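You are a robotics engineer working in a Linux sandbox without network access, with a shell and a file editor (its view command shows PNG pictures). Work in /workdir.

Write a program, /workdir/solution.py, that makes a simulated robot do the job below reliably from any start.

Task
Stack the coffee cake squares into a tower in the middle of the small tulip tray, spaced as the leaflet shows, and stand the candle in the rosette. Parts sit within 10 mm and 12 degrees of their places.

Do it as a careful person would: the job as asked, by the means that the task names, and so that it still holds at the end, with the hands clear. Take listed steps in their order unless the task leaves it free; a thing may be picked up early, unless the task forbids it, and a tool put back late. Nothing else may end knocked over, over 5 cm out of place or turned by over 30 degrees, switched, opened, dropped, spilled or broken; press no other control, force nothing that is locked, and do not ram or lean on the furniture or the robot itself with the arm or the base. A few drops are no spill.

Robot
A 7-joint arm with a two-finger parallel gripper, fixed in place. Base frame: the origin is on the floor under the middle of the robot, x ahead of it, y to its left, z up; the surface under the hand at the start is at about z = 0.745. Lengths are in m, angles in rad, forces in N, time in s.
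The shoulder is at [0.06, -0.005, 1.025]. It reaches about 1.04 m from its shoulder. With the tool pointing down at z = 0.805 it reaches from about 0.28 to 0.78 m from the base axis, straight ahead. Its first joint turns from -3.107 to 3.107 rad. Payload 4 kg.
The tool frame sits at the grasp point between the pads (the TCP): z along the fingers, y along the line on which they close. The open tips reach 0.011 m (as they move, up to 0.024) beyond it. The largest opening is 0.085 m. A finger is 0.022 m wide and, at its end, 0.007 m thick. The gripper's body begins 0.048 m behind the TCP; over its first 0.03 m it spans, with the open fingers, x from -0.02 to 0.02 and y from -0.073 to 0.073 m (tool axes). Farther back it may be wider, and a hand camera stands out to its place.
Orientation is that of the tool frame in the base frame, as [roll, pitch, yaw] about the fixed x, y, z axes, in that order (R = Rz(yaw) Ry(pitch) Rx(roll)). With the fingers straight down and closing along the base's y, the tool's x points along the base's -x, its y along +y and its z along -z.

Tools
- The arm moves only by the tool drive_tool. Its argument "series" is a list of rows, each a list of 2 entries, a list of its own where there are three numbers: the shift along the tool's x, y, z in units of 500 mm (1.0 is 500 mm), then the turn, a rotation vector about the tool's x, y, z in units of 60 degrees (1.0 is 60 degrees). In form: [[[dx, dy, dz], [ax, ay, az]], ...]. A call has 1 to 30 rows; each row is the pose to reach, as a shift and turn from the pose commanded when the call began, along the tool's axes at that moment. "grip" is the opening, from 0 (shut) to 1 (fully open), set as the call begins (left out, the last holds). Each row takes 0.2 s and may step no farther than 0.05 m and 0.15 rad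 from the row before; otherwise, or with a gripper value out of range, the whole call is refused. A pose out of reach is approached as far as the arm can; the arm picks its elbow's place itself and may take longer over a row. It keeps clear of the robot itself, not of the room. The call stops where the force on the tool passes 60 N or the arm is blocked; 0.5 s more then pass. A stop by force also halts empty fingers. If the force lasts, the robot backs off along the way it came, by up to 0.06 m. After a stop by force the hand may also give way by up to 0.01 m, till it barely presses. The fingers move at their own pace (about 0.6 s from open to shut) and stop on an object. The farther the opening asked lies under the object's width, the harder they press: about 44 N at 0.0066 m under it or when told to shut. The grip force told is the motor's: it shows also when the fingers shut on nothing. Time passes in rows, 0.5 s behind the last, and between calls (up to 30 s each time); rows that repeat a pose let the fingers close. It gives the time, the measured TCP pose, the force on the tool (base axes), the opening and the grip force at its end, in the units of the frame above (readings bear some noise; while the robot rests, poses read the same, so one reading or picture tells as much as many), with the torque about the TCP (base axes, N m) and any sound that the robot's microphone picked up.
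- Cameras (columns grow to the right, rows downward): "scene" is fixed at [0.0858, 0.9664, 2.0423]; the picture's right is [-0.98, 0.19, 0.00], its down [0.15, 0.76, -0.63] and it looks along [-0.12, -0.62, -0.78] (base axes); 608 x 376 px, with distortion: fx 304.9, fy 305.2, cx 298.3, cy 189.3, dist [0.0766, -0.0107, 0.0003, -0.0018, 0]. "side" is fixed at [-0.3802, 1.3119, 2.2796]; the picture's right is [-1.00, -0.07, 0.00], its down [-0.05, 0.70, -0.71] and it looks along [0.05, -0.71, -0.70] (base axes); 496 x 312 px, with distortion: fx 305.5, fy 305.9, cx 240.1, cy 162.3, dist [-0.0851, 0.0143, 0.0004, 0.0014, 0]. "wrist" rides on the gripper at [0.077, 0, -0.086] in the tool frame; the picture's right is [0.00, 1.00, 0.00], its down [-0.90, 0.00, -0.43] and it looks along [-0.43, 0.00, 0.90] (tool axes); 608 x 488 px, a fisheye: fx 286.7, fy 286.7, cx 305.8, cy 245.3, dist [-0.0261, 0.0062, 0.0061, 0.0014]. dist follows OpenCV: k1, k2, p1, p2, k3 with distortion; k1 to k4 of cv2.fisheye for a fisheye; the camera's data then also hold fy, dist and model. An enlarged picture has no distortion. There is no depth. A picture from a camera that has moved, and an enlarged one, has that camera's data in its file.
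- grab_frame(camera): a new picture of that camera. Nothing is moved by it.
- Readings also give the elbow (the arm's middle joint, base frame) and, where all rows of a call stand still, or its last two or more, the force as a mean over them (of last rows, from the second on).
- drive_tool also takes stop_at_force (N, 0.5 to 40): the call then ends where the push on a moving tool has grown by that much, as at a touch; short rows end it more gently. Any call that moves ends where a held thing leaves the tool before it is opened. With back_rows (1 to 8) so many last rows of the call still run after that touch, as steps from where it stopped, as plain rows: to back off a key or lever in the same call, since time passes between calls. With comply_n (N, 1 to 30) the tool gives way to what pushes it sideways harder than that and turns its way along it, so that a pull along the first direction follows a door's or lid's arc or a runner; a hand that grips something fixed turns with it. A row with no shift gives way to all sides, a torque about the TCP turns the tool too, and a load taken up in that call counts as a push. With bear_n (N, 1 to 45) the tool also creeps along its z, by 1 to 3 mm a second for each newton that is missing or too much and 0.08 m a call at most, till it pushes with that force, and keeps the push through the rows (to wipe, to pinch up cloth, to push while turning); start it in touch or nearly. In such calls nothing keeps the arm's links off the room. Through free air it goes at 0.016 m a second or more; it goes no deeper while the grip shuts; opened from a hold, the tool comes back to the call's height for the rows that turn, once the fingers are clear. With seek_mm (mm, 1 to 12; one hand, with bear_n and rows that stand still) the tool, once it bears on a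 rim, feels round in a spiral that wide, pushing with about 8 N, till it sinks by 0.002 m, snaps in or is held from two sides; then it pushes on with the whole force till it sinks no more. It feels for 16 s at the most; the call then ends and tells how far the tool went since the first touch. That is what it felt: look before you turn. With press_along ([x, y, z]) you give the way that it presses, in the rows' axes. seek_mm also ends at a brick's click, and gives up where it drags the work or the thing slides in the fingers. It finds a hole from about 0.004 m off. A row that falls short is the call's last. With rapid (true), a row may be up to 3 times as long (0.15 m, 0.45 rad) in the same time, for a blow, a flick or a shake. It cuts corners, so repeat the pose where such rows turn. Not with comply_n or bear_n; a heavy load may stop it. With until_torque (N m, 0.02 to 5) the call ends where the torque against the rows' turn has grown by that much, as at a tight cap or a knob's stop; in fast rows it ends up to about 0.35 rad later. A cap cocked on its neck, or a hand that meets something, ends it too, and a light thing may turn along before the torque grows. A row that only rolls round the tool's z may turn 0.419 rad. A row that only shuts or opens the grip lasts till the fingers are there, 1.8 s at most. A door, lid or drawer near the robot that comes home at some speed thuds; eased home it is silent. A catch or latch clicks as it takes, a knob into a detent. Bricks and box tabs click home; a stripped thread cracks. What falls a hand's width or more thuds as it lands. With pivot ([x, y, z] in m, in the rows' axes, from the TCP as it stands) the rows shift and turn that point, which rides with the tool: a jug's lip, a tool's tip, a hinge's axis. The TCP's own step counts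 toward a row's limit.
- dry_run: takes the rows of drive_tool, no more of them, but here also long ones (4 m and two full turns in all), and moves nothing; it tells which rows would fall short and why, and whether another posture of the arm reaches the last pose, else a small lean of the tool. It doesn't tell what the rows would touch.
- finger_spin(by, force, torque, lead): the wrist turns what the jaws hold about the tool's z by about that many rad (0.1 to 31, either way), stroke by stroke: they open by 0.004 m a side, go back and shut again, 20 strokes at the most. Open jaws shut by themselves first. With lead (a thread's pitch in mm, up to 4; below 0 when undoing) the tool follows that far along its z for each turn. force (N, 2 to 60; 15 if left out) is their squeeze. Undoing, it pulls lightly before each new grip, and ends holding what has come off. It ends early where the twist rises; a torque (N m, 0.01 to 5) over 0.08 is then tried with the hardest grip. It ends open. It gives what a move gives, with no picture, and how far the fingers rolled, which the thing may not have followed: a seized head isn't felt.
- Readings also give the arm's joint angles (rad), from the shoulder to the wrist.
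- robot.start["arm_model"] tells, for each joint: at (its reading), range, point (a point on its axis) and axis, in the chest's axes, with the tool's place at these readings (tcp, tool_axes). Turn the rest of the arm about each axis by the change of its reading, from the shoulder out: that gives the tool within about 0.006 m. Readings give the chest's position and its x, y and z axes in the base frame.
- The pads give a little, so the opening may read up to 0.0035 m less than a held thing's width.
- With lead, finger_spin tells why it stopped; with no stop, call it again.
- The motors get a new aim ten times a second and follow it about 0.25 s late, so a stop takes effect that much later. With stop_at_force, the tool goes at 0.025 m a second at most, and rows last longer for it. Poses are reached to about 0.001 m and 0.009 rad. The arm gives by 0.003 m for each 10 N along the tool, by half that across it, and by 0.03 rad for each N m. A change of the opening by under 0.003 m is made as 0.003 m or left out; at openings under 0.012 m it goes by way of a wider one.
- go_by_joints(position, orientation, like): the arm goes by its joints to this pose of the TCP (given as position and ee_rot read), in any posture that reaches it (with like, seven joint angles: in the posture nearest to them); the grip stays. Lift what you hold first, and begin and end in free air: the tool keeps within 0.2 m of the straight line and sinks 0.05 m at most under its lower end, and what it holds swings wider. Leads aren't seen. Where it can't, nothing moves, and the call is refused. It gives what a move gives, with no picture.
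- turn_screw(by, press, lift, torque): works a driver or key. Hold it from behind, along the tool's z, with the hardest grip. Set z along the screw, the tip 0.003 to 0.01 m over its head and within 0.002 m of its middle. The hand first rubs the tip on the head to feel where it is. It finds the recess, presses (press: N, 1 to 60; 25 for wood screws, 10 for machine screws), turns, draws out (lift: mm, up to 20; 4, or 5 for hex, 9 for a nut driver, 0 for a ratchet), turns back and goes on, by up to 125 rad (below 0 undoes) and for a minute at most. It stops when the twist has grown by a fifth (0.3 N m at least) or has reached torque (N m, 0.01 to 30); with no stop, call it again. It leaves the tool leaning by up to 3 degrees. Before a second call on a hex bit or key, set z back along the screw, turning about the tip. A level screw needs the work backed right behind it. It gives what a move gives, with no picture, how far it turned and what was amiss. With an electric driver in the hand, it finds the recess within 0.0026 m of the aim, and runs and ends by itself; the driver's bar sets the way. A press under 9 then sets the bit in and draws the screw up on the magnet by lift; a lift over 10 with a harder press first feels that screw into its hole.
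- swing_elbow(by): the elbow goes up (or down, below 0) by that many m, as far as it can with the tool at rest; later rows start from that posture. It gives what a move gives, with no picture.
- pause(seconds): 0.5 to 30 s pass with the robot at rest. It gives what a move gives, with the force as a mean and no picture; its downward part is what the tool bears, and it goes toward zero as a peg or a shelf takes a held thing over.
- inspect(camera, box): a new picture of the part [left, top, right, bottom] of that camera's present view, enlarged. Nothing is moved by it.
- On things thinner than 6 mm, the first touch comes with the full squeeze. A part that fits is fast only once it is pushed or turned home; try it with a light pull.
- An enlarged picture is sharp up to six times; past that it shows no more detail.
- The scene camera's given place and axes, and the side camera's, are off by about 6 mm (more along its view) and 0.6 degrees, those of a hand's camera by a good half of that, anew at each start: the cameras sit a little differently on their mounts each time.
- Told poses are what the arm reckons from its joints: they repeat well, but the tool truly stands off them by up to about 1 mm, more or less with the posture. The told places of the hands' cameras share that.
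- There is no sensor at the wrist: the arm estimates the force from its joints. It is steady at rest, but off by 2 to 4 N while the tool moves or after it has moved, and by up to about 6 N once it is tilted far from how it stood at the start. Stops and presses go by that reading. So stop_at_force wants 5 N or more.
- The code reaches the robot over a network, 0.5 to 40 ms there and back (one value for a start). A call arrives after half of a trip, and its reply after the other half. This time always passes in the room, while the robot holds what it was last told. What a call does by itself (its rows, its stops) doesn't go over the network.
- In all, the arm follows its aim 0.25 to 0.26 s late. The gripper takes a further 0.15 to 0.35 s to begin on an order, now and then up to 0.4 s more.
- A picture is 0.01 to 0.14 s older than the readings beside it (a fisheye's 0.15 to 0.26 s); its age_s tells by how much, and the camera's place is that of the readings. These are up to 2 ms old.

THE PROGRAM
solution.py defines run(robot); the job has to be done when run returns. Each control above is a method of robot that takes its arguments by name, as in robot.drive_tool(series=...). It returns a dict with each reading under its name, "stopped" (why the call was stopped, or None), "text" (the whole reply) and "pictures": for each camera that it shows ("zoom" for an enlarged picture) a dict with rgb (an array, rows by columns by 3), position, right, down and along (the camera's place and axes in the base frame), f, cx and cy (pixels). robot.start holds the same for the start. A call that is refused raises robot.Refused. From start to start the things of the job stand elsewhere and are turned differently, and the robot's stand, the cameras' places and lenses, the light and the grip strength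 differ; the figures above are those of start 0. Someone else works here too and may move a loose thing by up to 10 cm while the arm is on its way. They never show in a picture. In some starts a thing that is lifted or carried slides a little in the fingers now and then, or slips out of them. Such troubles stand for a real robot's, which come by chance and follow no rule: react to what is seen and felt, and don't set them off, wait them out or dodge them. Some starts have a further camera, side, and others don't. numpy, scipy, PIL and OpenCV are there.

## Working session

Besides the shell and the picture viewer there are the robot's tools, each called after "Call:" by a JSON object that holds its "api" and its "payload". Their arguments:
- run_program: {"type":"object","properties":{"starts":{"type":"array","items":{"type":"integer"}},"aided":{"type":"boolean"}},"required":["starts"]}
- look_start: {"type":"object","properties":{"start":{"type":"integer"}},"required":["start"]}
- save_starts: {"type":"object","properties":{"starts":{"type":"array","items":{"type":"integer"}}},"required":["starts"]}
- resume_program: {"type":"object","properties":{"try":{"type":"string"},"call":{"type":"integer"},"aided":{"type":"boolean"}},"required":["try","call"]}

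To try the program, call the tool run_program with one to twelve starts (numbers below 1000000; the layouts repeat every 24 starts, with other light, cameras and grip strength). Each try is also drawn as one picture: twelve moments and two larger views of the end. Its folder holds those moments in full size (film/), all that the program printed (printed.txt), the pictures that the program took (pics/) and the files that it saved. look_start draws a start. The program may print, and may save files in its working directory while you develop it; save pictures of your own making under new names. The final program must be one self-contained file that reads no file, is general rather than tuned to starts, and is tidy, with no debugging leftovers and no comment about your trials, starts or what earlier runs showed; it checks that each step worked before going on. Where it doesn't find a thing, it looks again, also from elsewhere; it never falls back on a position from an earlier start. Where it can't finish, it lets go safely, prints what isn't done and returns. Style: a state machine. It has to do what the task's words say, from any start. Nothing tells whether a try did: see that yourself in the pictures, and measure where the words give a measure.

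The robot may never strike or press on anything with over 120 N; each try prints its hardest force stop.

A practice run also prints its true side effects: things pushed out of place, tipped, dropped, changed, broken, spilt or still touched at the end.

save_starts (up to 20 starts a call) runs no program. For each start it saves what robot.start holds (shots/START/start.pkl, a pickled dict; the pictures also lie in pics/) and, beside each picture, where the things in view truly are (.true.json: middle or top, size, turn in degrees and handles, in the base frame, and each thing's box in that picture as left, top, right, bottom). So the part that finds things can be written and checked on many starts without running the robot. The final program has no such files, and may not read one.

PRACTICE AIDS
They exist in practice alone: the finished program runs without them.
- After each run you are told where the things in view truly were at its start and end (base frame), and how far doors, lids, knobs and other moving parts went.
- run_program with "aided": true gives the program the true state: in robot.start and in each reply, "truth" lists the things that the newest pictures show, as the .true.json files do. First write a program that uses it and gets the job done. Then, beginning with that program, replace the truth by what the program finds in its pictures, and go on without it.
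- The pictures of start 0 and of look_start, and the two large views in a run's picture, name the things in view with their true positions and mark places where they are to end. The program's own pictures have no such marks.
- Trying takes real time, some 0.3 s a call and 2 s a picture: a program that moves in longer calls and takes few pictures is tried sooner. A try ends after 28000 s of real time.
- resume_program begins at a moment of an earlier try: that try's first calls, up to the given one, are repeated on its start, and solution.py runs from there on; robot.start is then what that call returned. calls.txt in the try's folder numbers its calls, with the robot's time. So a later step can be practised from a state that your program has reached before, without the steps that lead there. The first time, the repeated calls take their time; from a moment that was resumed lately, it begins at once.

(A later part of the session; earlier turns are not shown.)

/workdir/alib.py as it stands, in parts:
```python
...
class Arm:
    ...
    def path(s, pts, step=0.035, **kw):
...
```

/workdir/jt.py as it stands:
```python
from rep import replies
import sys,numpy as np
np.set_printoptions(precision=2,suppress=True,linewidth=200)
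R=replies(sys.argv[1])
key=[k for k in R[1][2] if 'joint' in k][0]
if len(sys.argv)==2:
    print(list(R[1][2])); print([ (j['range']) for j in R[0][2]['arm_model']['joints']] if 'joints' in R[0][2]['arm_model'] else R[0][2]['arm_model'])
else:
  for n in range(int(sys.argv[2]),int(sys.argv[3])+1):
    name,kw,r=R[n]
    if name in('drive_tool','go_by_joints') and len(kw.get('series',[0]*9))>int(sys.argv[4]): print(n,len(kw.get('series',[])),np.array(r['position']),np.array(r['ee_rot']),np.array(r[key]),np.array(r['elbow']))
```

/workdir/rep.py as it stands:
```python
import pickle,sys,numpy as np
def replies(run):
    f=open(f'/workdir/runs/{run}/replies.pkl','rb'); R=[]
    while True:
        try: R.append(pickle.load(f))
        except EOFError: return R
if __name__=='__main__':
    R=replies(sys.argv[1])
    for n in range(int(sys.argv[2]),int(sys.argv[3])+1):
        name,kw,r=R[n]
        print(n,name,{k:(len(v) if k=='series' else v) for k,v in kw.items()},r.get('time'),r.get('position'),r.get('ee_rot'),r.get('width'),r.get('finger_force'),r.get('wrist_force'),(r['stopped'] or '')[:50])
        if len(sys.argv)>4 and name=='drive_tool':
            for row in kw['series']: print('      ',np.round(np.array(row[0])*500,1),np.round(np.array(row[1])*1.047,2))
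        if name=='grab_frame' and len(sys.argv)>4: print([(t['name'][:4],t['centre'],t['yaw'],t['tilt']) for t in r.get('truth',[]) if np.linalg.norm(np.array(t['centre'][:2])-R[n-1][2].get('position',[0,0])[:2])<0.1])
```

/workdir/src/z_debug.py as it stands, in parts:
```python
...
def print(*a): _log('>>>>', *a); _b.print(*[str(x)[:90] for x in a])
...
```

```bash
cd /workdir && python jt.py 036_start3003 195 275 2; sed -n 150,180p runs/036_start3003/out.txt | cut -c1-200
```

```text
195 5 [ 0.73 -0.19  0.85] [-3.13 -0.11 -1.5 ] [-0.16  1.1   0.27  0.65 -0.14  1.36 -1.19] [ 0.43 -0.07  1.21]
197 17 [0.63 0.1  0.85] [-3.14 -0.1   0.04] [ 0.11  0.76 -0.12  1.4   0.12  0.88 -0.22] [0.35 0.03 1.33]
200 4 [0.63 0.1  0.79] [-3.13 -0.1   0.05] [ 0.11  0.84 -0.11  1.44  0.12  0.76 -0.21] [0.37 0.03 1.31]
203 3 [0.63 0.1  0.79] [-3.14 -0.11  0.04] [ 0.12  0.85 -0.1   1.46  0.13  0.73 -0.23] [0.37 0.03 1.3 ]
208 4 [0.63 0.1  0.85] [-3.14 -0.11  0.04] [ 0.12  0.76 -0.11  1.41  0.12  0.87 -0.22] [0.35 0.03 1.33]
210 22 [0.55 0.31 0.85] [-3.14 -0.7   1.53] [-0.34  1.08 -1.04  1.64  0.4   0.53  0.97] [ 0.41 -0.13  1.23]
223 5 [0.55 0.31 0.85] [ 3.14 -0.7   1.52] [-0.34  1.07 -1.04  1.65  0.39  0.53  0.96] [ 0.4  -0.13  1.23]
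224 30 [0.51 0.11 0.84] [-3.14 -0.7  -1.52] [ 0.71  0.84  0.16  1.53 -2.63 -1.2   0.75] [0.3 0.2 1.3]
227 4 [0.51 0.11 0.79] [ 3.14 -0.73 -1.51] [ 0.73  0.96  0.17  1.53 -2.62 -1.13  0.69] [0.32 0.23 1.27]
229 3 [0.51 0.11 0.78] [-3.14 -0.73 -1.52] [ 0.72  0.98  0.17  1.51 -2.62 -1.13  0.68] [0.33 0.23 1.26]
235 4 [0.51 0.11 0.84] [-3.14 -0.73 -1.52] [ 0.72  0.86  0.17  1.51 -2.63 -1.23  0.75] [0.3  0.21 1.3 ]
237 16 [0.49 0.07 0.97] [ 3.14 -0.06 -2.09] [ 0.04  0.42 -0.21  1.6  -3.   -1.18  0.76] [0.23 0.   1.41]
239 17 [0.53 0.08 0.93] [-3.14 -0.05 -0.59] [-0.22  0.57 -0.63  1.6  -2.72 -1.07  2.01] [ 0.28 -0.05  1.38]
242 17 [0.52 0.12 0.97] [-3.14 -0.05  1.  ] [-0.47  1.03 -1.64  1.51 -2.1  -1.6   3.06] [ 0.37 -0.17  1.25]
244 17 [0.52 0.12 0.97] [ 3.14 -0.05  1.22] [-0.35  1.37 -2.11  1.54 -1.77 -2.05  3.06] [ 0.44 -0.15  1.11]
245 15 [0.52 0.12 0.97] [ 3.14 -0.05  1.22] [-0.35  1.37 -2.11  1.54 -1.78 -2.05  3.06] [ 0.44 -0.15  1.11]
246 14 [0.52 0.12 0.97] [ 3.14 -0.05  1.23] [-0.35  1.37 -2.11  1.54 -1.78 -2.05  3.06] [ 0.44 -0.15  1.11]
247 14 [0.51 0.12 0.97] [ 3.14 -0.05  1.23] [-0.35  1.37 -2.1   1.55 -1.78 -2.05  3.05] [ 0.44 -0.15  1.11]
248 14 [0.51 0.12 0.97] [ 3.14 -0.05  1.23] [-0.35  1.37 -2.11  1.55 -1.78 -2.05  3.06] [ 0.44 -0.15  1.11]
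249 14 [0.51 0.12 0.97] [ 3.14 -0.05  1.23] [-0.35  1.37 -2.11  1.56 -1.78 -2.05  3.06] [ 0.44 -0.15  1.11]
250 14 [0.51 0.12 0.97] [ 3.14 -0.05  1.24] [-0.35  1.37 -2.11  1.55 -1.78 -2.05  3.07] [ 0.44 -0.15  1.11]
251 14 [0.51 0.12 0.97] [ 3.14 -0.05  1.24] [-0.35  1.37 -2.11  1.56 -1.78 -2.04  3.06] [ 0.44 -0.15  1.11]
252 15 [0.51 0.12 0.97] [ 3.13 -0.06  1.25] [-0.35  1.37 -2.11  1.57 -1.78 -2.04  3.06] [ 0.44 -0.16  1.11]
253 14 [0.51 0.12 0.97] [ 3.13 -0.06  1.25] [-0.35  1.37 -2.11  1.58 -1.78 -2.04  3.06] [ 0.44 -0.16  1.11]
254 14 [0.51 0.12 0.97] [ 3.13 -0.06  1.26] [-0.35  1.37 -2.11  1.58 -1.79 -2.04  3.06] [ 0.44 -0.16  1.11]
255 14 [0.51 0.12 0.97] [ 3.13 -0.06  1.26] [-0.35  1.37 -2.11  1.58 -1.79 -2.04  3.06] [ 0.44 -0.16  1.11]
256 14 [0.51 0.12 0.97] [ 3.13 -0.06  1.27] [-0.35  1.38 -2.12  1.58 -1.78 -2.05  3.06] [ 0.44 -0.15  1.11]
257 14 [0.51 0.12 0.97] [ 3.13 -0.06  1.27] [-0.35  1.38 -2.12  1.59 -1.78 -2.05  3.06] [ 0.44 -0.16  1.11]
258 14 [0.51 0.12 0.97] [ 3.13 -0.06  1.28] [-0.35  1.38 -2.12  1.59 -1.78 -2.05  3.06] [ 0.44 -0.15  1.11]
259 14 [0.5  0.12 0.97] [ 3.13 -0.06  1.28] [-0.35  1.38 -2.12  1.6  -1.79 -2.05  3.06] [ 0.44 -0.15  1.11]
260 15 [0.5  0.12 0.97] [ 3.12 -0.06  1.29] [-0.35  1.38 -2.12  1.61 -1.79 -2.04  3.06] [ 0.44 -0.15  1.11]
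261 15 [0.5  0.13 0.97] [ 3.12 -0.05  1.3 ] [-0.35  1.38 -2.12  1.62 -1.79 -2.05  3.06] [ 0.44 -0.15  1.11]
262 14 [0.5  0.13 0.96] [ 3.12 -0.06  1.3 ] [-0.35  1.38 -2.12  1.62 -1.79 -2.04  3.05] [ 0.44 -0.15  1.11]
263 14 [0.5  0.13 0.97] [ 3.12 -0.06  1.31] [-0.35  1.38 -2.12  1.62 -1.79 -2.04  3.06] [ 0.44 -0.15  1.11]
264 14 [0.5  0.13 0.96] [ 3.12 -0.06  1.31] [-0.35  1.38 -2.12  1.63 -1.79 -2.04  3.06] [ 0.44 -0.15  1.11]
265 14 [0.49 0.13 0.96] [ 3.11 -0.06  1.32] [-0.35  1.38 -2.12  1.64 -1.79 -2.04  3.06] [ 0.44 -0.15  1.11]
266 14 [0.49 0.13 0.96] [ 3.11 -0.06  1.33] [-0.34  1.39 -2.14  1.65 -1.79 -2.05  3.06] [ 0.44 -0.15  1.11]
267 14 [0.49 0.13 0.96] [ 3.11 -0.06  1.34] [-0.34  1.39 -2.14  1.66 -1.79 -2.05  3.06] [ 0.44 -0.15  1.11]
268 15 [0.49 0.13 0.96] [ 3.11 -0.06  1.35] [-0.34  1.39 -2.14  1.66 -1.8  -2.05  3.06] [ 0.44 -0.15  1.11]
269 14 [0.49 0.13 0.96] [ 3.11 -0.06  1.36] [-0.34  1.39 -2.14  1.67 -1.8  -2.05  3.06] [ 0.44 -0.15  1.11]
270 14 [0.49 0.13 0.96] [ 3.1  -0.06  1.37] [-0.34  1.39 -2.14  1.68 -1.8  -2.04  3.06] [ 0.44 -0.15  1.11]
271 14 [0.48 0.13 0.96] [ 3.1  -0.06  1.38] [-0.34  1.39 -2.14  1.69 -1.8  -2.04  3.06] [ 0.44 -0.15  1.11]
272 14 [0.48 0.13 0.96] [ 3.1  -0.06  1.39] [-0.34  1.39 -2.14  1.7  -1.8  -2.04  3.06] [ 0.44 -0.15  1.11]
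273 14 [0.48 0.13 0.96] [ 3.1  -0.06  1.4 ] [-0.34  1.39 -2.14  1.7  -1.81 -2.04  3.07] [ 0.44 -0.15  1.11]
274 14 [0.48 0.13 0.96] [ 3.1  -0.06  1.4 ] [-0.33  1.4  -2.15  1.71 -1.8  -2.05  3.06] [ 0.45 -0.15  1.1 ]
275 14 [0.48 0.13 0.96] [ 3.1  -0.06  1.41] [-0.33  1.4  -2.15  1.71 -1.81 -2.05  3.06] [ 0.45 -0.15  1.1 ]
MOVE 4 4 ('choco [553 324 771] y-2 t0 err [-0.4 -1.1 -2. ] y1 (true tilt 0)', 'grasp', [1.53, 0.0, 0.7], 0.062, 'drop', [-1.52, -0.0, 0.7], np.float64(2.05))
[209 321s] approach
     seen choco [552 324 773] y-3 t0 err [-1.1 -1.2 -0.3] y0 (true tilt 0) c0.89 s0.94 n32
     seen choco [552 324 774] y-3 t0 err [-1.1 -1.4  0.6] y0 (true tilt 0) c0.90 s1.00 n32
     seen choco [552 324 774] y-3 t0 err [-1.1 -1.4  0.9] y-0 (true tilt 0) c0.91 s1.00 n32
[217 332s] grip
     fingers True 0.0447 2.0
[223 338s] carry
[225 346s] lower
     held choco [509  94 827] y3 t1 err [-0.3  0.2  2.3] y-0 (true tilt 0) in hand [ 0.8  0.2 21. ] c0.51 s0.96 n24 0.0447 1.4
     tray c0.00 s0.98 n88 [ 1.7  0.2 -0.6]
     held choco [509  95 775] y4 t0 err [-0.3  0.   1.6] y-0 (true tilt 2) in hand [ 0.7  0.3 20.5] c0.52 s1.00 n24 0.0447 1.9
     tray c0.00 s0.92 n78 [ 1.2 -0.2 -1.2]
[230 351s] release
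     fingers True 0.0525 0.1
[235 357s] check
     tray c0.00 s0.98 n88 [ 1.8 -1.  -1.2]
     last evidence c0.22 s1.00 n32
>>>> check: the chocolate square is not where it was expected
[236 357s] search [508.5  95.1 767.4]
     !! call 244 drive_tool  ['out of reach, approached as far as the arm can: row 4 (row 4: joint 6, 7 at its end (1 is at the shoulder); short by 0.003 m and 0.105 rad)'] 0.0525 0.1 [0.5, -1.1, -1.3
     !! call 245 drive_tool  ['out of reach, approached as far as the arm can: row 1 (row 1: joint 6, 7 at its end (1 is at the shoulder); short by 0.001 m and 0.052 rad)'] 0.0525 0.0 [0.0, -1.5, -1.1
     !! call 246 drive_tool  ['out of reach, approached as far as the arm can: row 1 (row 1: joint 6, 7 at its end (1 is at the shoulder); short by 0.003 m and 0.105 rad)'] 0.0525 0.1 [0.2, -1.5, -1.0
     !! call 247 drive_tool  ['out of reach, approached as far as the arm can: row 1 (row 1: joint 6, 7 at its end (1 is at the shoulder); short by 0.003 m and 0.105 rad)'] 0.0525 0.1 [0.0, -1.3, -0.8
     !! call 248 drive_tool  ['out of reach, approached as far as the arm can: row 1 (row 1: joint 6, 7 at its end (1 is at the shoulder); short by 0.003 m and 0.105 rad)'] 0.0525 0.1 [0.6, -0.5, -1.0
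     !! call 249 drive_tool  ['out of reach, approached as far as the arm can: row 1 (row 1: joint 6, 7 at its end (1 is at the shoulder); short by 0.003 m and 0.105 rad)'] 0.0525 0.1 [0.7, -0.5, -0.9
     !! call 250 drive_tool  ['out of reach, approached as far as the arm can: row 1 (row 1: joint 6, 7 at its end (1 is at the shoulder); short by 0.003 m and 0.105 rad)'] 0.0525 0.1 [0.7, -0.2, -0.3
     !! call 251 drive_tool  ['out of reach, approached as far as the arm can: row 1 (row 1: joint 6, 7 at its end (1 is at the shoulder); short by 0.003 m and 0.105 rad)'] 0.0525 0.1 [0.9, -0.3, -0.5
     last evidence c0.22 s1.00 n32
>>>> search: the arm did not reach its pose
[251 376s] search [484.3 112.9 930. ]
```

```bash
cd /workdir && grep -n "^\[" runs/036_start3001/out.txt | sed -n 150,215p | tr '\n' ' '; python - <<'E'
from rep import replies
import numpy as np
np.set_printoptions(precision=2,suppress=True,linewidth=200)
R=replies('036_start3001')
print(list(R[1][2])); 
key=[k for k in R[1][2] if 'joint' in k][0]
prev=None
for n,(name,kw,r) in enumerate(R):
    if key in r:
        j=np.array(r[key]); 
        if prev is not None and (j[5]>0)!=(prev[5]>0): print(n,name,prev,j,r['ee_rot'])
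        prev=j
print(R[0][2]['arm_model'])
E
```

```text
634:[797 1110s] search [511.5 126.7 930. ] 645:[805 1116s] search [486.2 142.9 930. ] 656:[813 1122s] search [460.1 157.7 930. ] 667:[821 1128s] search [433.3 171.2 930. ] 678:[829 1134s] search [405.8 183.2 930. ] 689:[837 1140s] search [377.7 193.6 930. ] 700:[845 1146s] search [349.  202.3 930. ] 711:[853 1152s] search [319.8 209.2 930. ] 722:[861 1158s] search [290.2 214.1 930. ] 733:[869 1163s] search [271.8 227.5 930. ] 744:[877 1169s] search [254.8 242.2 930. ] 755:[885 1175s] search [236.9 255.6 930. ] 766:[893 1181s] search [218.1 267.6 930. ] 777:[901 1187s] search [198.4 278.3 930. ] 788:[909 1193s] search [178.  287.6 930. ] 799:[917 1199s] search [157.  295.3 930. ] 810:[925 1205s] search [135.5 301.5 930. ] 821:[933 1210s] search [113.6 306.2 930. ] 832:[941 1216s] search [ 91.4 309.2 930. ] 843:[949 1222s] search [ 69.1 310.7 930. ] 854:[957 1228s] search [ 46.7 310.5 930. ] 865:[965 1234s] search [ 24.4 308.8 930. ] 876:[973 1240s] search [  2.2 305.4 930. ] 887:[981 1246s] search [-19.6 300.5 930. ] 898:[989 1252s] search [-41.  293.9 930. ] 909:[997 1258s] search [-61.9 285.9 930. ] 920:[1005 1263s] search [-82.2 276.4 930. ] 931:[1013 1269s] search [-101.7  265.4  930. ] 942:[1021 1275s] wind_up ['stopped', 'text', 'time', 'position', 'ee_rot', 'wrist_force', 'moment', 'width', 'finger_force', 'joint angles', 'elbow', 'chest position', 'chest axes', 'truth', 'pictures']
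740 drive_tool [ 0.68  1.07  0.82  0.92 -0.7   1.4  -0.15] [-0.39  0.79 -0.81  1.3  -2.57 -1.28  2.64] [3.14, -0.003, -0.071]
{'at': [0.06946, 0.27, -0.5524, 1.44985, 0.1412, 1.46154, 2.51956], 'range': [[-3.05433, 3.05433], [-2.19911, 2.19911], [-3.05433, 3.05433], [0.03491, 2.53073], [-3.05433, 3.05433], [-2.04204, 2.04204], [-3.05433, 3.05433]], 'point': [[0.06, 0.0, -0.1284], [0.0604, -0.0054, 0.0], [0.1168, -0.0078, 0.2028], [0.1692, 0.0013, 0.4064], [0.3341, 0.127, 0.3846], [0.4196, 0.1884, 0.373], [0.4195, 0.1886, 0.2055]], 'axis': [[0.0, 0.0, 1.0], [-0.0694, 0.9976, 0.0], [-0.2661, -0.0185, -0.9638], [-0.5637, 0.8141, 0.14], [-0.8084, -0.5785, 0.1091], [-0.582, 0.8132, 0.0], [0.0, 0.0, 1.0]], 'slides': [False, False, False, False, False, False, False], 'tcp': [0.4195, 0.1886, 0.0635], 'tool_axes': [[-1.0, 0.001, 0.0], [0.001, 1.0, 0.0], [0.0, 0.0, -1.0]]}
```

```bash
cd /workdir && for r in 036_start3100 036_start3101; do echo == $r; grep -n "MOVE\|>>>>\|FAULT\|candl" runs/$r/out.txt | tail -32 | cut -c1-200; done; ls runs/036_start3100 runs/036_start3100/pics | head -30
```

```text
== 036_start3100
303:MOVE 12 12 ('coffe [737 246 772] y-4 t0 err [ 1.5 -0.2 -0.6] y-1 (true tilt 0)', 'grasp', [-0.07, 0.0, 0.2], 0.062, 'drop', [0.02, 0.0, 0.2], np.float64(0.52))
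337:MOVE 13 13 ('roset [649 268 772] y-23 t0 err [ 1.4  0.3 -1. ] y-0 (true tilt 0)', 'grasp', [1.16, -0.0, 0.0], 0.062, 'drop', [0.02, -0.0, -0.0], np.float64(0.03))
345:FAULT drop at [0.5839, -0.0314, 0.9291]
349:>>>> carry: the rosette square slipped out of the fingers
392:MOVE 3 None ('roset [624 -19 839] y4 t0 err [ 1.6 -0.4  0.1] y-1 (true tilt 0)', 'grasp', [0.06, 0.0, 0.0], 0.062, 'drop', [-0.79, 0.0, 0.0], np.float64(0.01))
407:MOVE 3 None ('coffe [610 -28 804] y-1 t0 err [ 1.4 -0.1  1.2] y-2 (true tilt 0)', 'grasp', [-0.01, -0.0, 0.0], 0.054, 'drop', [0.79, 0.0, 0.0], np.float64(0.73))
422:MOVE 3 None ('coffe [546 -28 803] y1 t0 err [ 1.  -0.3  0.4] y-1 (true tilt 0)', 'grasp', [-1.55, -0.0, 0.0], 0.062, 'drop', [-0.0, -0.0, -0.0], np.float64(0.05))
437:MOVE 3 None ('choco [511  -2 771] y2 t0 err [ 0.3 -2.9  3.5] y0 (true tilt 0)', 'grasp', [-1.53, -0.0, 0.0], 0.062, 'drop', [-0.0, -0.0, -0.0], np.float64(0.58))
442:>>>> approach: the chocolate square is not where it was expected
458:MOVE 11 None ('choco [512   1 765] y2 t0 err [ 0.6  0.  -1.6] y-0 (true tilt 0)', 'grasp', [1.6, -0.0, 0.0], 0.062, 'drop', [-0.0, -0.0, -0.0], np.float64(0.56))
475:MOVE 4 4 ('choco [574 164 773] y-1 t0 err [ 0.9  0.7 -0.4] y-1 (true tilt 0)', 'grasp', [-0.01, 0.0, 0.0], 0.062, 'drop', [1.59, -0.0, 0.0], np.float64(0.42))
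507:MOVE 11 11 ('coffe [656 163 773] y0 t0 err [1.6 0.2 0.3] y0 (true tilt 0)', 'grasp', [0.0, -0.0, 0.0], 0.062, 'drop', [-1.55, -0.0, 0.0], np.float64(0.05))
525:MOVE 12 12 ('coffe [495 247 773] y45 t1 err [0.9 0.5 0.2] y-0 (true tilt 0)', 'grasp', [0.78, -0.0, -0.0], 0.062, 'drop', [0.02, 0.0, 0.01], np.float64(0.34))
559:MOVE 13 13 ('roset [ 575 -367  774] y44 t0 err [ 1.4 -1.5  0.7] y-1 (true tilt 0)', 'grasp', [-0.79, 0.0, 0.0], 0.062, 'drop', [0.02, 0.0, 0.0], np.float64(0.01))
594:MOVE 14 14 ('candl [ 737 -367  810] y-1 t1 err [ 1.9 -1.   0.4] y-1 (true tilt 0)', 'grasp', [-3.14, 0.0, -0.42], 0.034, 'drop', [0.54, -0.0, -0.4], np.float64(0.2))
596:     seen candl [ 734 -366  810] y-1 t1 err [-0.7 -0.  -0. ] y-1 (true tilt 0) c0.91 s0.88 n54
597:     seen candl [ 734 -366  810] y-1 t1 err [-1.1  0.1  0.2] y-1 (true tilt 0) c0.91 s0.84 n53
598:     seen candl [ 734 -366  810] y-1 t1 err [-0.6  0.1  0.4] y-1 (true tilt 0) c0.91 s0.87 n53
602:FAULT drop at [0.6081, -0.1618, 0.9679]
606:>>>> carry: the candle slipped out of the fingers
623:      candl [ 586 -157  754] y41 t94 err [-0.2  0.4 -0.5] y7 (true tilt 92)
625:MOVE 14 None ('roset [578 -61 838] y2 t0 err [ 0.1  1.  -1.4] y0 (true tilt 0)', 'grasp', [0.04, 0.0, 0.0], 0.062, 'drop', [-0.79, 0.0, 0.0], np.float64(0.01))
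640:MOVE 13 None ('coffe [545 -95 802] y1 t0 err [-0.7  0.5 -1.1] y0 (true tilt 0)', 'grasp', [0.02, -0.0, 0.0], 0.062, 'drop', [0.79, 0.0, -0.0], np.float64(0.48))
655:MOVE 10 None ('coffe [610 -92 802] y1 t0 err [ 0.6 -0.1 -1.4] y-0 (true tilt 0)', 'grasp', [-1.56, 0.0, 0.0], 0.062, 'drop', [0.0, 0.0, 0.0], np.float64(0.05))
670:MOVE 9 None ('white [ 579 -128  765] y1 t0 err [-0.   0.2 -1.8] y-1 (true tilt 0)', 'grasp', [0.02, 0.0, -0.0], 0.062, 'drop', [-0.0, -0.0, -0.0], np.float64(0.51))
687:MOVE 5 None ('candl [ 586 -157  754] y41 t94 err [ 1.8 24.4 -0.5] y-39 (true tilt 92)', 'grasp', [-3.14, -0.0, -0.7], 0.034, 'drop', [-1.51, 0.0, 0.94], np.float64(2.13))
690:>>>> approach: the candle is not where it was expected
703:      candl [ 585 -180  755] y15 t94 err [ 0.5 -0.3  0.6] y25 (true tilt 92)
705:MOVE 5 None ('choco [ 514 -128  765] y1 t0 err [-0.   0.8 -1.7] y-0 (true tilt 0)', 'grasp', [-1.55, 0.0, 0.0], 0.062, 'drop', [-0.79, 0.0, -0.0], np.float64(0.04))
720:MOVE 2 None ('choco [ 645 -125  765] y1 t0 err [ 1.6  0.2 -1.8] y-0 (true tilt 0)', 'grasp', [-1.56, -0.0, 0.0], 0.062, 'drop', [-0.79, 0.0, -0.0], np.float64(0.05))
735:MOVE 1 None None
737:>>>> Not done: chocolate in layer 1, chocolate in layer 1, white in layer 1, coffee in layer 2, coffee in layer 2, rosette in layer 3, candle in layer 4
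== 036_start3101
59:MOVE 2 2 ('choco [ 648 -378  772] y-1 t0 err [-0.2 -0.8 -1.3] y-0 (true tilt 0)', 'grasp', [-0.02, 0.0, 0.1], 0.062, 'drop', [-0.05, 0.0, 0.1], np.float64(0.09))
77:MOVE 3 3 ('choco [579 231 771] y-1 t0 err [-0.5  0.6 -2.2] y-0 (true tilt 0)', 'grasp', [1.55, 0.0, 0.0], 0.062, 'drop', [-0.05, -0.0, 0.0], np.float64(0.15))
95:MOVE 4 4 ('choco [ 734 -301  772] y1 t0 err [ 0.7  0.4 -1.4] y0 (true tilt 0)', 'grasp', [0.02, 0.0, 0.2], 0.062, 'drop', [-0.05, -0.0, 0.2], np.float64(0.31))
113:MOVE 5 5 ('white [655 164 771] y-1 t0 err [ 0.1 -0.4 -1.9] y0 (true tilt 0)', 'grasp', [-0.01, 0.0, 0.0], 0.062, 'drop', [-0.05, 0.0, -0.0], np.float64(0.38))
131:MOVE 6 6 ('white [494 164 772] y-1 t0 err [-0.8 -0.1 -0.8] y-0 (true tilt 0)', 'grasp', [-0.02, -0.0, 0.0], 0.062, 'drop', [-0.05, -0.0, -0.0], np.float64(0.41))
149:MOVE 7 7 ('white [ 487 -367  772] y-8 t0 err [-0.9 -0.2 -1.2] y-1 (true tilt 0)', 'grasp', [-0.13, 0.0, 0.0], 0.062, 'drop', [-1.62, 0.0, 0.0], np.float64(0.43))
167:MOVE 8 8 ('white [ 493 -285  772] y3 t0 err [-0.4  0.5 -1.3] y-0 (true tilt 0)', 'grasp', [0.05, 0.0, -0.0], 0.062, 'drop', [-1.62, -0.0, 0.0], np.float64(0.47))
197:MOVE 9 9 ('coffe [574 164 772] y-5 t0 err [-0.6 -0.2 -1.1] y1 (true tilt 0)', 'grasp', [-0.09, 0.0, 0.0], 0.062, 'drop', [-0.05, -0.0, -0.0], np.float64(0.01))
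205:FAULT drop at [0.5498, -0.027, 0.8933]
209:>>>> carry: the coffee square slipped out of the fingers
223:MOVE 9 9 ('coffe [572 -30 802] y-11 t0 err [ 0.1 -0.4 -1.2] y-0 (true tilt 0)', 'grasp', [-0.19, 0.0, -0.0], 0.062, 'drop', [-0.05, 0.0, -0.0], np.float64(0.0))
241:MOVE 10 10 ('coffe [494 247 772] y1 t0 err [-0.9  0.7 -1.3] y-0 (true tilt 0)', 'grasp', [0.01, 0.0, 0.0], 0.062, 'drop', [-0.05, 0.0, -0.0], np.float64(0.02))
259:MOVE 11 11 ('coffe [ 573 -290  772] y1 t0 err [-0.  0. -1.] y-1 (true tilt 0)', 'grasp', [0.02, -0.0, 0.0], 0.062, 'drop', [-1.62, -0.0, -0.0], np.float64(0.06))
277:MOVE 12 12 ('coffe [736 246 772] y-3 t0 err [ 0.8  0.3 -1.2] y0 (true tilt 0)', 'grasp', [-0.05, 0.0, 0.2], 0.062, 'drop', [-0.05, -0.0, 0.2], np.float64(0.48))
311:MOVE 13 13 ('roset [655 247 771] y-6 t0 err [ 0.4  0.5 -2.4] y-0 (true tilt 0)', 'grasp', [-0.11, 0.0, -0.0], 0.062, 'drop', [-0.05, 0.0, 0.0], np.float64(0.02))
321:FAULT drop at [0.5969, 0.0077, 0.9292]
325:>>>> carry: the rosette square slipped out of the fingers
343:MOVE 13 13 ('roset [608  43 772] y5 t90 err [ 0.5 -2.2 -1. ] y10 (true tilt 90)', 'grasp', [1.51, -0.0, -0.42], 0.062, 'drop', [1.52, -0.0, 1.15], np.float64(1.04))
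378:MOVE 14 14 ('candl [ 728 -383  810] y2 t1 err [ 0.6 -0.9 -0.1] y6 (true tilt 0)', 'grasp', [-3.14, 0.0, -0.42], 0.034, 'drop', [0.49, -0.01, -0.4], np.float64(0.2))
380:     seen candl [ 727 -383  809] y2 t1 err [-0.3 -0.6 -0.8] y6 (true tilt 0) c0.91 s0.91 n54
381:     seen candl [ 727 -383  809] y2 t1 err [-0.4 -0.8 -0.5] y6 (true tilt 0) c0.91 s0.89 n53
382:     seen candl [ 727 -383  810] y2 t1 err [-1.  -0.6 -0.3] y6 (true tilt 0) c0.91 s0.88 n54
386:FAULT drop at [0.6239, -0.2002, 0.9591]
390:>>>> carry: the candle slipped out of the fingers
404:      candl [ 622 -200  764] y0 t123 err [-0.4  1.2 -1.8] y19 (true tilt 121)
406:MOVE 14 None ('roset [581 -58 838] y-3 t0 err [-0.1  1.1 -0.7] y-0 (true tilt 0)', 'grasp', [-0.06, 0.0, -0.0], 0.062, 'drop', [-0.79, -0.0, -0.0], np.float64(0.0))
421:MOVE 13 None ('coffe [611 -94 802] y-2 t0 err [-0.1  0.6 -0.6] y-0 (true tilt 0)', 'grasp', [-0.04, -0.0, 0.0], 0.062, 'drop', [0.79, -0.0, -0.0], np.float64(0.53))
436:MOVE 12 None ('choco [ 641 -127  766] y-3 t0 err [ 0.1  0.5 -1.1] y-0 (true tilt 0)', 'grasp', [-0.06, -0.0, 0.0], 0.062, 'drop', [-0.79, -0.0, -0.0], np.float64(0.53))
451:MOVE 4 None ('coffe [547 -88 803] y-3 t0 err [-1.   0.7 -0.4] y-0 (true tilt 0)', 'grasp', [-1.63, 0.0, -0.0], 0.062, 'drop', [-0.0, 0.0, -0.0], np.float64(0.05))
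468:MOVE 4 None ('white [ 576 -126  766] y-2 t0 err [-0.6 -0.2 -0.8] y1 (true tilt 0)', 'grasp', [-0.04, 0.0, 0.0], 0.062, 'drop', [-0.79, 0.0, -0.0], np.float64(0.56))
483:MOVE 4 None None
485:>>>> Not done: chocolate in layer 1, white in layer 1, coffee in layer 2, coffee in layer 2, rosette in layer 3, candle in layer 4
runs/036_start3100:
calls.txt
film
film.png
out.txt
pics
printed.txt
replies.pkl
solution.py

runs/036_start3100/pics:
000_scene.json
000_scene.png
000_side.json
000_side.png
000_wrist.json
000_wrist.png
004_wrist.json
004_wrist.png
008_wrist.json
008_wrist.png
010_wrist.json
010_wrist.png
013_wrist.json
013_wrist.png
015_wrist.json
015_wrist.png
019_wrist.json
019_wrist.png
023_wrist.json
```

```bash
cd /workdir && python - <<'E'
from rep import replies
import numpy as np,os
np.set_printoptions(precision=2,suppress=True,linewidth=200)
for run in sorted(os.listdir('runs')):
    if not os.path.exists(f'runs/{run}/replies.pkl') or run<'028': continue
    try: R=replies(run)
    except Exception as e: continue
    J=np.array([r['joint angles'] for n,k,r in R[2:] if 'joint angles' in r])
    if len(J): print(run,J.min(0),J.max(0))
E
```

```text
032_start1011 [-0.85 -0.02 -1.02  0.52 -0.35  0.64 -2.26] [0.79 1.2  0.72 1.97 0.64 1.73 2.21]
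032_start1026 [-0.97  0.   -1.21  0.55 -0.2   0.54 -2.33] [0.56 1.29 0.35 1.87 1.   1.78 2.03]
032_start1041 [-0.75 -0.01 -1.08  0.67 -0.32  0.54 -2.28] [0.85 1.2  0.39 1.84 0.84 1.65 2.  ]
032_start20 [-0.64 -0.02 -0.48  0.74 -0.96  0.48 -2.19] [0.63 1.11 0.79 1.83 0.32 1.8  2.16]
033_start2000 [-0.79 -0.02 -0.61  0.65 -0.78  0.14 -2.26] [0.94 1.54 1.42 2.   0.59 1.87 2.6 ]
033_start2003 [-0.67 -0.04 -0.6   0.5  -0.88  0.46 -2.22] [0.58 1.2  0.89 1.88 0.39 2.   2.19]
033_start2100 [-0.75 -0.05 -0.53  0.5  -0.67  0.61 -2.35] [0.73 1.13 1.06 1.83 0.34 1.72 2.37]
033_start2200 [-0.72 -0.04 -0.57  0.51 -0.52  0.64 -2.04] [0.65 1.2  1.   1.83 0.44 1.84 2.38]
034_start112 [-0.73 -0.02 -0.43  0.52 -0.56  0.62 -2.04] [0.6  1.2  0.81 1.83 0.41 1.91 2.37]
034_start21 [-0.94 -0.01 -0.92  0.57 -0.48  0.66 -2.2 ] [0.77 1.15 0.78 1.97 0.46 1.52 2.17]
034_start22 [-0.67 -0.02 -0.5   0.55 -1.12  0.67 -2.14] [0.63 1.21 0.95 1.82 0.43 1.77 2.23]
034_start23 [-0.7  -0.01 -1.07  0.58 -0.21  0.56 -2.27] [0.54 1.26 0.39 1.82 1.   1.94 2.23]
035_start21 [-0.61 -0.04 -0.56  0.57 -0.8   0.67 -2.36] [0.69 1.18 0.74 1.83 0.38 1.78 2.17]
035_start3000 [-0.83 -0.03 -0.47  0.72 -1.6   0.27 -2.08] [1.08 1.57 1.64 1.85 0.29 2.02 2.61]
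035_start3001 [-1.25  0.22 -1.78  0.5  -0.47  0.68 -2.65] [0.54 1.46 0.74 1.78 1.42 1.74 2.15]
035_start3002 [-1.09 -0.02 -1.1   0.52 -1.15  0.13 -2.34] [1.06 1.57 0.97 2.02 0.64 2.05 2.18]
036_start3001 [-0.96  0.22 -2.43  0.53 -2.8  -2.05 -2.07] [1.16 1.45 1.48 2.32 0.33 1.66 3.07]
036_start3003 [-0.96  0.22 -2.42  0.62 -3.   -2.05 -2.25] [1.01 1.44 0.36 2.31 0.63 1.53 3.07]
036_start3100 [-0.69 -0.02 -0.71  0.44 -2.18  0.4  -2.25] [0.55 1.24 0.75 2.17 0.47 2.02 2.15]
036_start3101 [-0.9  -0.02 -0.62  0.42 -0.98  0.6  -2.17] [0.68 1.29 0.94 1.82 0.41 1.99 2.21]
```

```bash
cd /workdir && sed -n 686,706p runs/036_start3100/out.txt | cut -c1-160; ls runs/036_start3100/pics | grep png | tail -22 | tr '\n' ' '; sed -n 392,406p runs/036_start3101/out.txt | cut -c1-160;  cat sheet.py
```

```text
     seen white [655 163 773] y-0 t0 err [1.2 0.2 0.3] y-0 (true tilt 0) c0.94 s0.93 n56
MOVE 5 None ('candl [ 586 -157  754] y41 t94 err [ 1.8 24.4 -0.5] y-39 (true tilt 92)', 'grasp', [-3.14, -0.0, -0.7], 0.034, 'drop', [-1.51, 0.0, 0.94], np.floa
[915 1266s] approach
     last evidence c0.00 s0.35 n54
>>>> approach: the candle is not where it was expected
[919 1276s] search [ 585.8 -156.6  753.7]
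   tray tray [579 -62 745] y1 t0 err [ 0.7 -0.6  0.6] y0 (true tilt 0)
      coffe [610 -27 801] y1 t0 err [ 1.4  1.4 -1.9] y-1 (true tilt 0)
      coffe [546 -28 802] y2 t0 err [ 0.7  0.6 -0.9] y-0 (true tilt 0)
      white [512 -62 766] y1 t0 err [ 0.4  1.2 -1.1] y0 (true tilt 0)
      white [642 -60 766] y2 t0 err [ 1.   0.5 -1.3] y1 (true tilt 0)
      white [577   6 764] y2 t0 err [-0.   1.7 -3. ] y1 (true tilt 0)
      choco [ 645 -125  765] y1 t0 err [ 1.6  0.2 -1.8] y-0 (true tilt 0)
      choco [578 -61 765] y2 t0 err [ 0.9  0.9 -1.9] y-0 (true tilt 0)
      choco [ 514 -128  765] y1 t0 err [-0.   0.8 -1.7] y-0 (true tilt 0)
      choco [641   6 764] y2 t0 err [ 2.   1.7 -3.5] y1 (true tilt 0)
      choco [512   0 764] y3 t0 err [ 0.3  1.9 -2.5] y-0 (true tilt 0)
      candl [ 585 -180  755] y15 t94 err [ 0.5 -0.3  0.6] y25 (true tilt 92)
   missing {}
MOVE 5 None ('choco [ 514 -128  765] y1 t0 err [-0.   0.8 -1.7] y-0 (true tilt 0)', 'grasp', [-1.55, 0.0, 0.0], 0.062, 'drop', [-0.79, 0.0, -0.0], np.float64(0.
[929 1295s] approach
894_wrist.png 897_wrist.png 906_wrist.png 910_wrist.png 912_wrist.png 914_wrist.png 923_wrist.png 925_wrist.png 933_wrist.png 937_wrist.png 939_wrist.png 941_wrist.png 949_wrist.png 953_wrist.png 961_wrist.png 965_wrist.png 967_wrist.png 969_wrist.png 978_wrist.png 981_wrist.png 993_wrist.png 997_wrist.png    tray tray [580 -60 745] y-3 t0 err [-0.5 -0.3  0.4] y0 (true tilt 0)
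      roset [581 -58 838] y-3 t0 err [-0.1  1.1 -0.7] y-0 (true tilt 0)
      coffe [550 -24 802] y-4 t3 err [-0.   1.6 -0.9] y-1 (true tilt 0)
      coffe [547 -88 803] y-3 t0 err [-1.   0.7 -0.4] y-0 (true tilt 0)
      coffe [611 -94 802] y-2 t0 err [-0.1  0.6 -0.6] y-0 (true tilt 0)
      coffe [613 -29 802] y-3 t0 err [ 0.5  1.4 -0.8] y0 (true tilt 0)
      white [514 -55 767] y-2 t0 err [-1.   0.9  0.2] y1 (true tilt 0)
      white [648 -62 766] y-3 t0 err [ 0.8  1.2 -1.4] y1 (true tilt 0)
      choco [ 641 -127  766] y-3 t0 err [ 0.1  0.5 -1.1] y-0 (true tilt 0)
      white [ 576 -126  766] y-2 t0 err [-0.6 -0.2 -0.8] y1 (true tilt 0)
      choco [579 -61 766] y-3 t0 err [-0.7 -0.8 -1.4] y-0 (true tilt 0)
      choco [ 512 -120  765] y-3 t0 err [-1.   1.  -1.6] y0 (true tilt 0)
      candl [ 622 -200  764] y0 t123 err [-0.4  1.2 -1.8] y19 (true tilt 121)
   missing {}
MOVE 14 None ('roset [581 -58 838] y-3 t0 err [-0.1  1.1 -0.7] y-0 (true tilt 0)', 'grasp', [-0.06, 0.0, -0.0], 0.062, 'drop', [-0.79, -0.0, -0.0], np.float64(0
import sys,cv2,numpy as np
def sheet(paths,out,cols=3,scale=1.0,labels=None):
    ims=[cv2.imread(p) if isinstance(p,str) else p for p in paths]
    h=max(i.shape[0] for i in ims); w=max(i.shape[1] for i in ims)
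    rows=(len(ims)+cols-1)//cols
    S=np.zeros((rows*h,cols*w,3),np.uint8)
    for k,i in enumerate(ims):
        S[k//cols*h:k//cols*h+i.shape[0],k%cols*w:k%cols*w+i.shape[1]]=i
        l=labels[k] if labels else (paths[k] if isinstance(paths[k],str) else str(k))
        cv2.putText(S,str(l)[-40:],(k%cols*w+5,k//cols*h+18),0,0.55,(0,255,255),2)
    if scale!=1: S=cv2.resize(S,None,fx=scale,fy=scale,interpolation=cv2.INTER_AREA if scale<1 else cv2.INTER_CUBIC)
    cv2.imwrite(out,S)
if __name__=='__main__':
    sheet(sys.argv[4:],sys.argv[1],int(sys.argv[2]),float(sys.argv[3]))
```

```bash
cd /workdir && python - <<'E'
import cv2,glob
from sheet import sheet
a=[f'runs/036_start3100/pics/{n}_wrist.png' for n in (923,925)]
b=sorted(glob.glob('runs/036_start3101/pics/*_wrist.png'),key=lambda p:int(p.split('/')[-1].split('_')[0]))
import re
print([p.split('/')[-1][:3] for p in b][-40:])
E
grep -n "^\[.*search" runs/036_start3101/out.txt | tail -3; ls runs/036_start3101/film
```

```text
['541', '544', '548', '550', '552', '570', '572', '574', '577', '579', '583', '585', '587', '596', '598', '606', '610', '612', '614', '624', '626', '634', '638', '640', '642', '650', '653', '661', '664', '666', '668', '677', '679', '690', '695', '697', '699', '708', '711', '720']
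326:[442 590s] search [596.9   7.8 929.3]
361:[476 642s] search [580.6 -60.  744.9]
391:[505 695s] search [ 623.9 -200.2  959.1]
00_0s.png
01_51s.png
02_82s.png
03_121s.png
04_152s.png
05_216s.png
06_270s.png
07_375s.png
08_468s.png
09_650s.png
10_761s.png
11_881s.png
```

```bash
cd /workdir && ls runs/036_start3101/pics | grep "^5[0-2].*png" | tr '\n' ' '; python - <<'E'
import cv2,glob
from sheet import sheet
b=[p for p in sorted(glob.glob('runs/036_start3101/pics/5[01]*_wrist.png'))]
a=sorted(glob.glob('runs/036_start3100/pics/9[0-3]*_wrist.png'))
print(b,a)
E
```

```text
501_wrist.png 503_wrist.png 505_wrist.png 507_wrist.png 511_wrist.png 513_wrist.png 515_wrist.png 524_wrist.png 526_wrist.png ['runs/036_start3101/pics/501_wrist.png', 'runs/036_start3101/pics/503_wrist.png', 'runs/036_start3101/pics/505_wrist.png', 'runs/036_start3101/pics/507_wrist.png', 'runs/036_start3101/pics/511_wrist.png', 'runs/036_start3101/pics/513_wrist.png', 'runs/036_start3101/pics/515_wrist.png'] ['runs/036_start3100/pics/906_wrist.png', 'runs/036_start3100/pics/910_wrist.png', 'runs/036_start3100/pics/912_wrist.png', 'runs/036_start3100/pics/914_wrist.png', 'runs/036_start3100/pics/923_wrist.png', 'runs/036_start3100/pics/925_wrist.png', 'runs/036_start3100/pics/933_wrist.png', 'runs/036_start3100/pics/937_wrist.png', 'runs/036_start3100/pics/939_wrist.png']
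```

```bash
cd /workdir && python sheet.py v/s.png 3 0.9 runs/036_start3101/pics/{507,511,515}_wrist.png runs/036_start3100/pics/{914,923,925}_wrist.png
```

```text
(no output)
```

View /workdir/v/s.png

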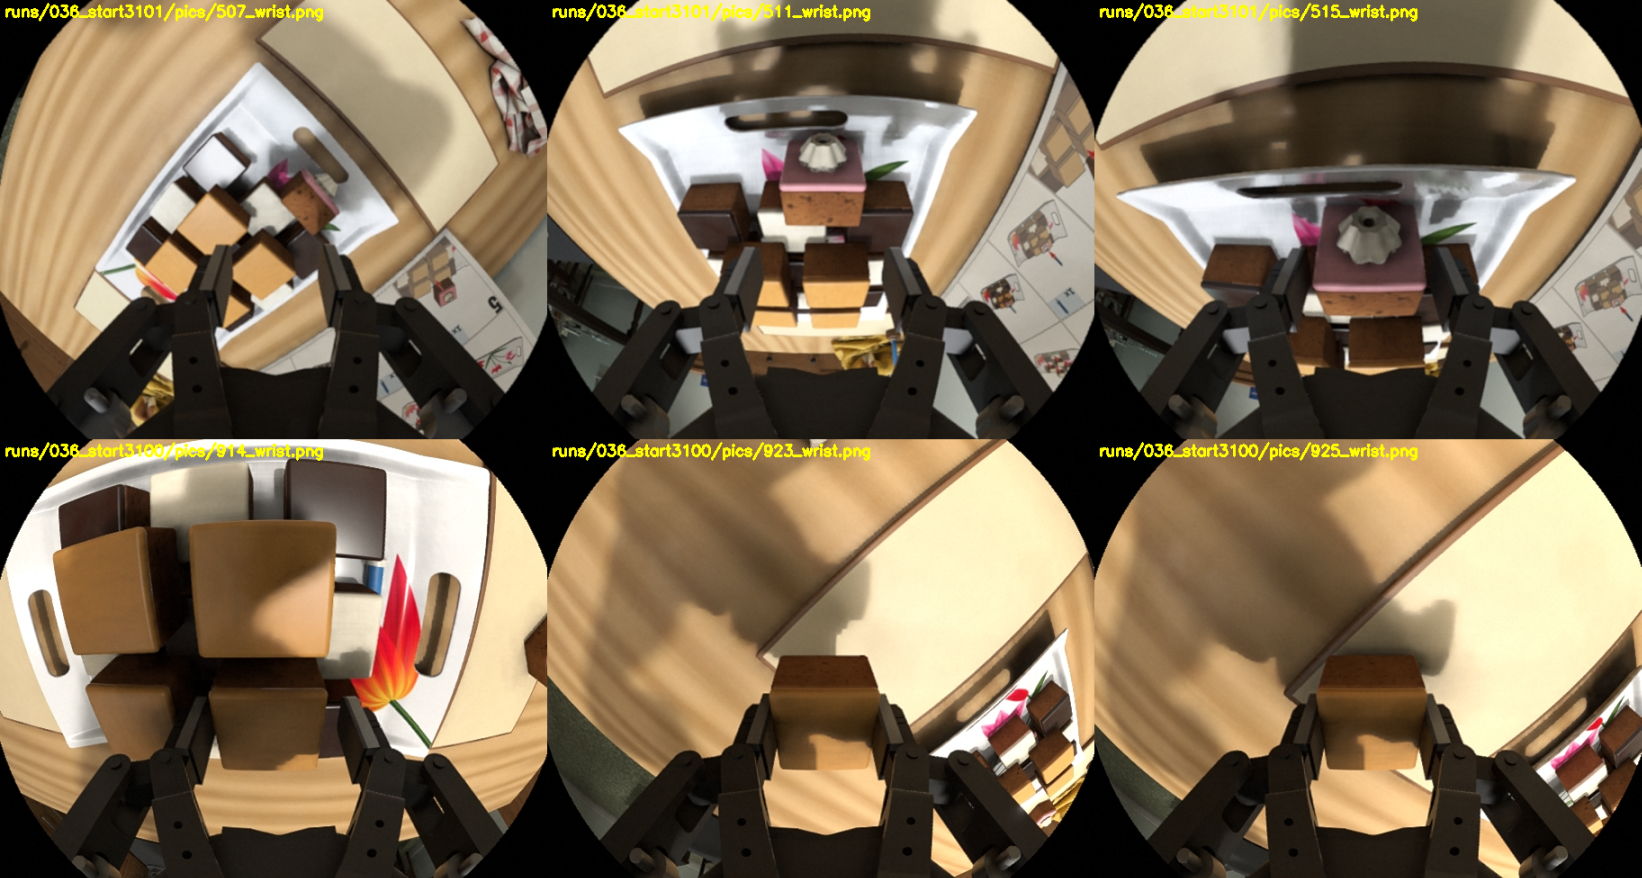

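```bash
cd /workdir && python sheet.py v/s.png 3 0.9 runs/036_start3101/pics/{570,572,574}_wrist.png runs/036_start3100/pics/{961,965,967}_wrist.png; grep -c . runs/036_start3100/calls.txt; tail -3 runs/036_start3100/out.txt
```

```text
1000
[981 1360s] wind_up
>>>> Not done: chocolate in layer 1, chocolate in layer 1, white in layer 1, coffee in layer 2, coffee in layer 2, rosette in layer 3, candle in layer 4
calls 982 time 1364.0 real 1261
```

View /workdir/v/s.png

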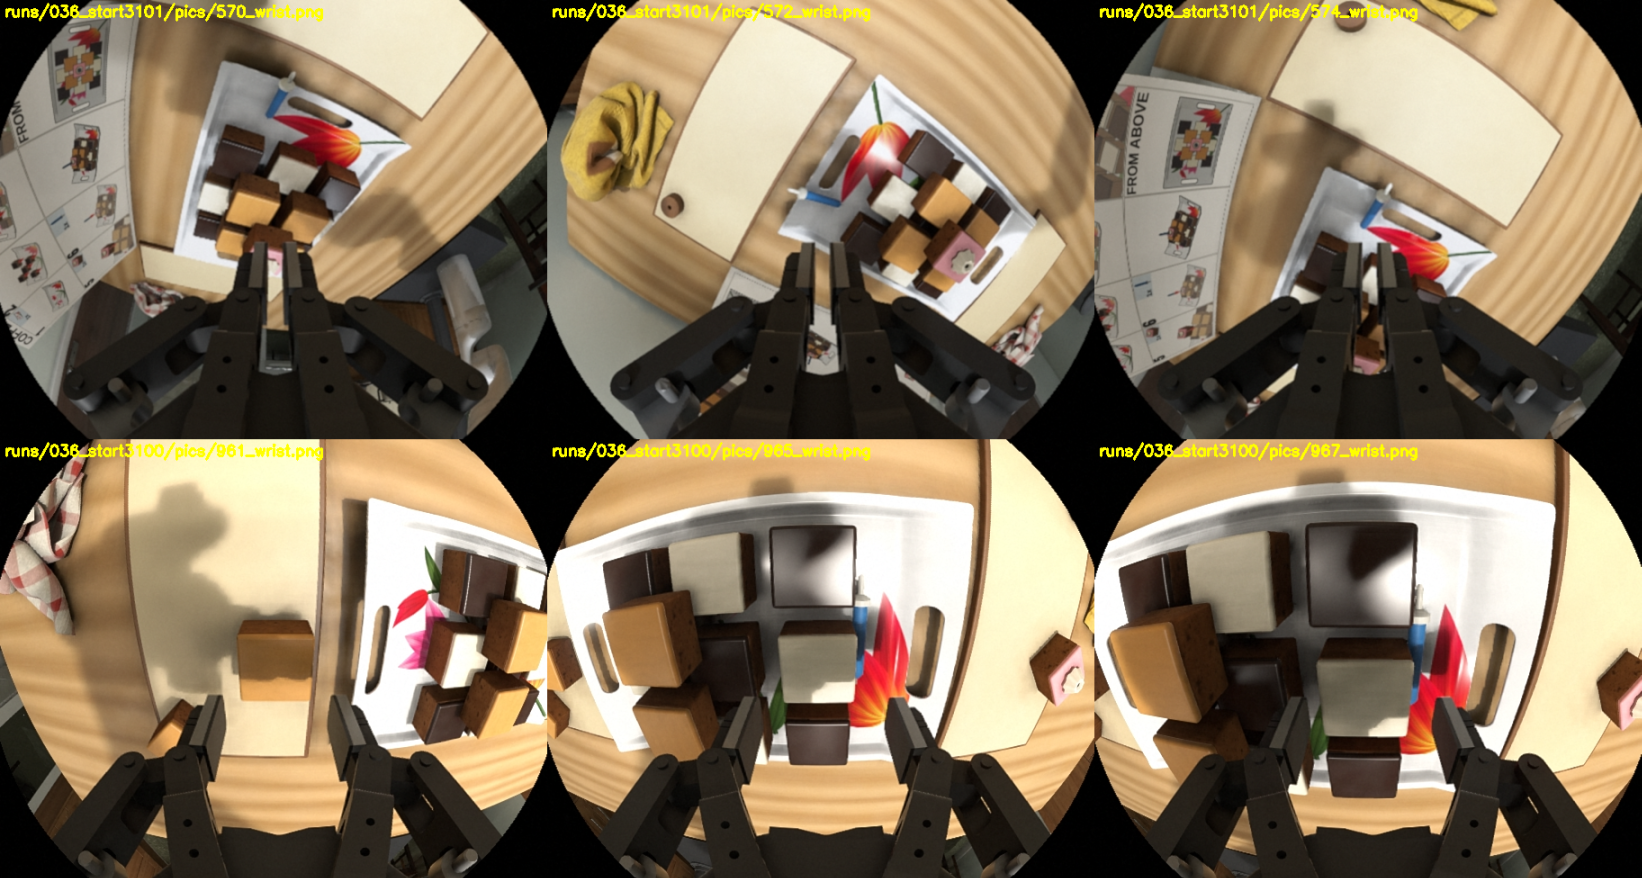

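```bash
cd /workdir && for d in runs/*; do [ -f $d/out.txt ] || continue; if ! grep -q FAULT $d/out.txt; then n=$(grep -c "^MOVE" $d/out.txt); s=$(grep -n "slipped\|not where\|has moved\|not sound" $d/out.txt | sed 's/>>>> //; s/the //; s/ square//; s/ is not where it was expected/ MOVED/; s/ out of the fingers//' | tr '\n' ';' | cut -c1-150); echo "$d $n $s"; fi; done | tail -70
```

```text
runs/011_start10 0 
runs/011_start12 0 
runs/011_start14 0 
runs/011_start15 0 
runs/011_start4 0 
runs/011_start7 0 
runs/012_start0 0 
runs/013_start12 0 
runs/013_start15 0 
runs/014_start0 0 
runs/014_start10 0 
runs/014_start12 0 
runs/014_start14 0 
runs/014_start15 0 
runs/014_start16 0 
runs/014_start22 0 
runs/014_start4 0 
runs/014_start7 0 
runs/014_start9 0 
runs/015_start12 0 
runs/016_start12 0 
runs/016_start15 0 
runs/017_start0 0 
runs/018_start0 24 51:grip: grip on the chocolate is not sound;70:grip: grip on the chocolate is not sound;89:grip: grip on the chocolate is not sound;126:grip: grip on 
runs/019_start10 15 
runs/019_start12 56 237:approach: coffee MOVED;276:grip: coffee slipped;358:grip: grip on the candle is not sound;370:grip: grip on the candle is not sound;382:grip: grip
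runs/019_start15 15 
runs/019_start4 15 
runs/021_start4 0 
runs/022_start4 0 
runs/023_start1 37 855:approach: chocolate MOVED;
runs/023_start12 15 
runs/023_start2 15 
runs/023_start3 16 45:approach: chocolate MOVED;
runs/023_start5 15 
runs/023_start6 15 
runs/024_start4 0 
runs/026_start11 15 
runs/026_start13 71 
runs/026_start14 15 
runs/026_start7 15 
runs/026_start8 15 
runs/026_start9 15 
runs/027_start13 16 98:approach: chocolate MOVED;
runs/027_start16 15 
runs/027_start17 15 90:lower: tray has moved;
runs/027_start18 15 
runs/027_start19 16 83:approach: chocolate MOVED;
runs/027_start20 2 115:check: chocolate MOVED;
runs/032_start1011 28 137:approach: white MOVED;
runs/032_start1026 16 136:approach: white MOVED;
runs/032_start1041 18 218:approach: coffee MOVED;344:grip: grip on the candle is not sound;358:grip: grip on the candle is not sound;
runs/032_start20 15 
runs/034_start112 16 47:approach: chocolate MOVED;
runs/034_start21 11 98:approach: chocolate MOVED;190:carry: white slipped;
runs/034_start22 15 
runs/034_start23 15 
runs/035_start21 15 
```

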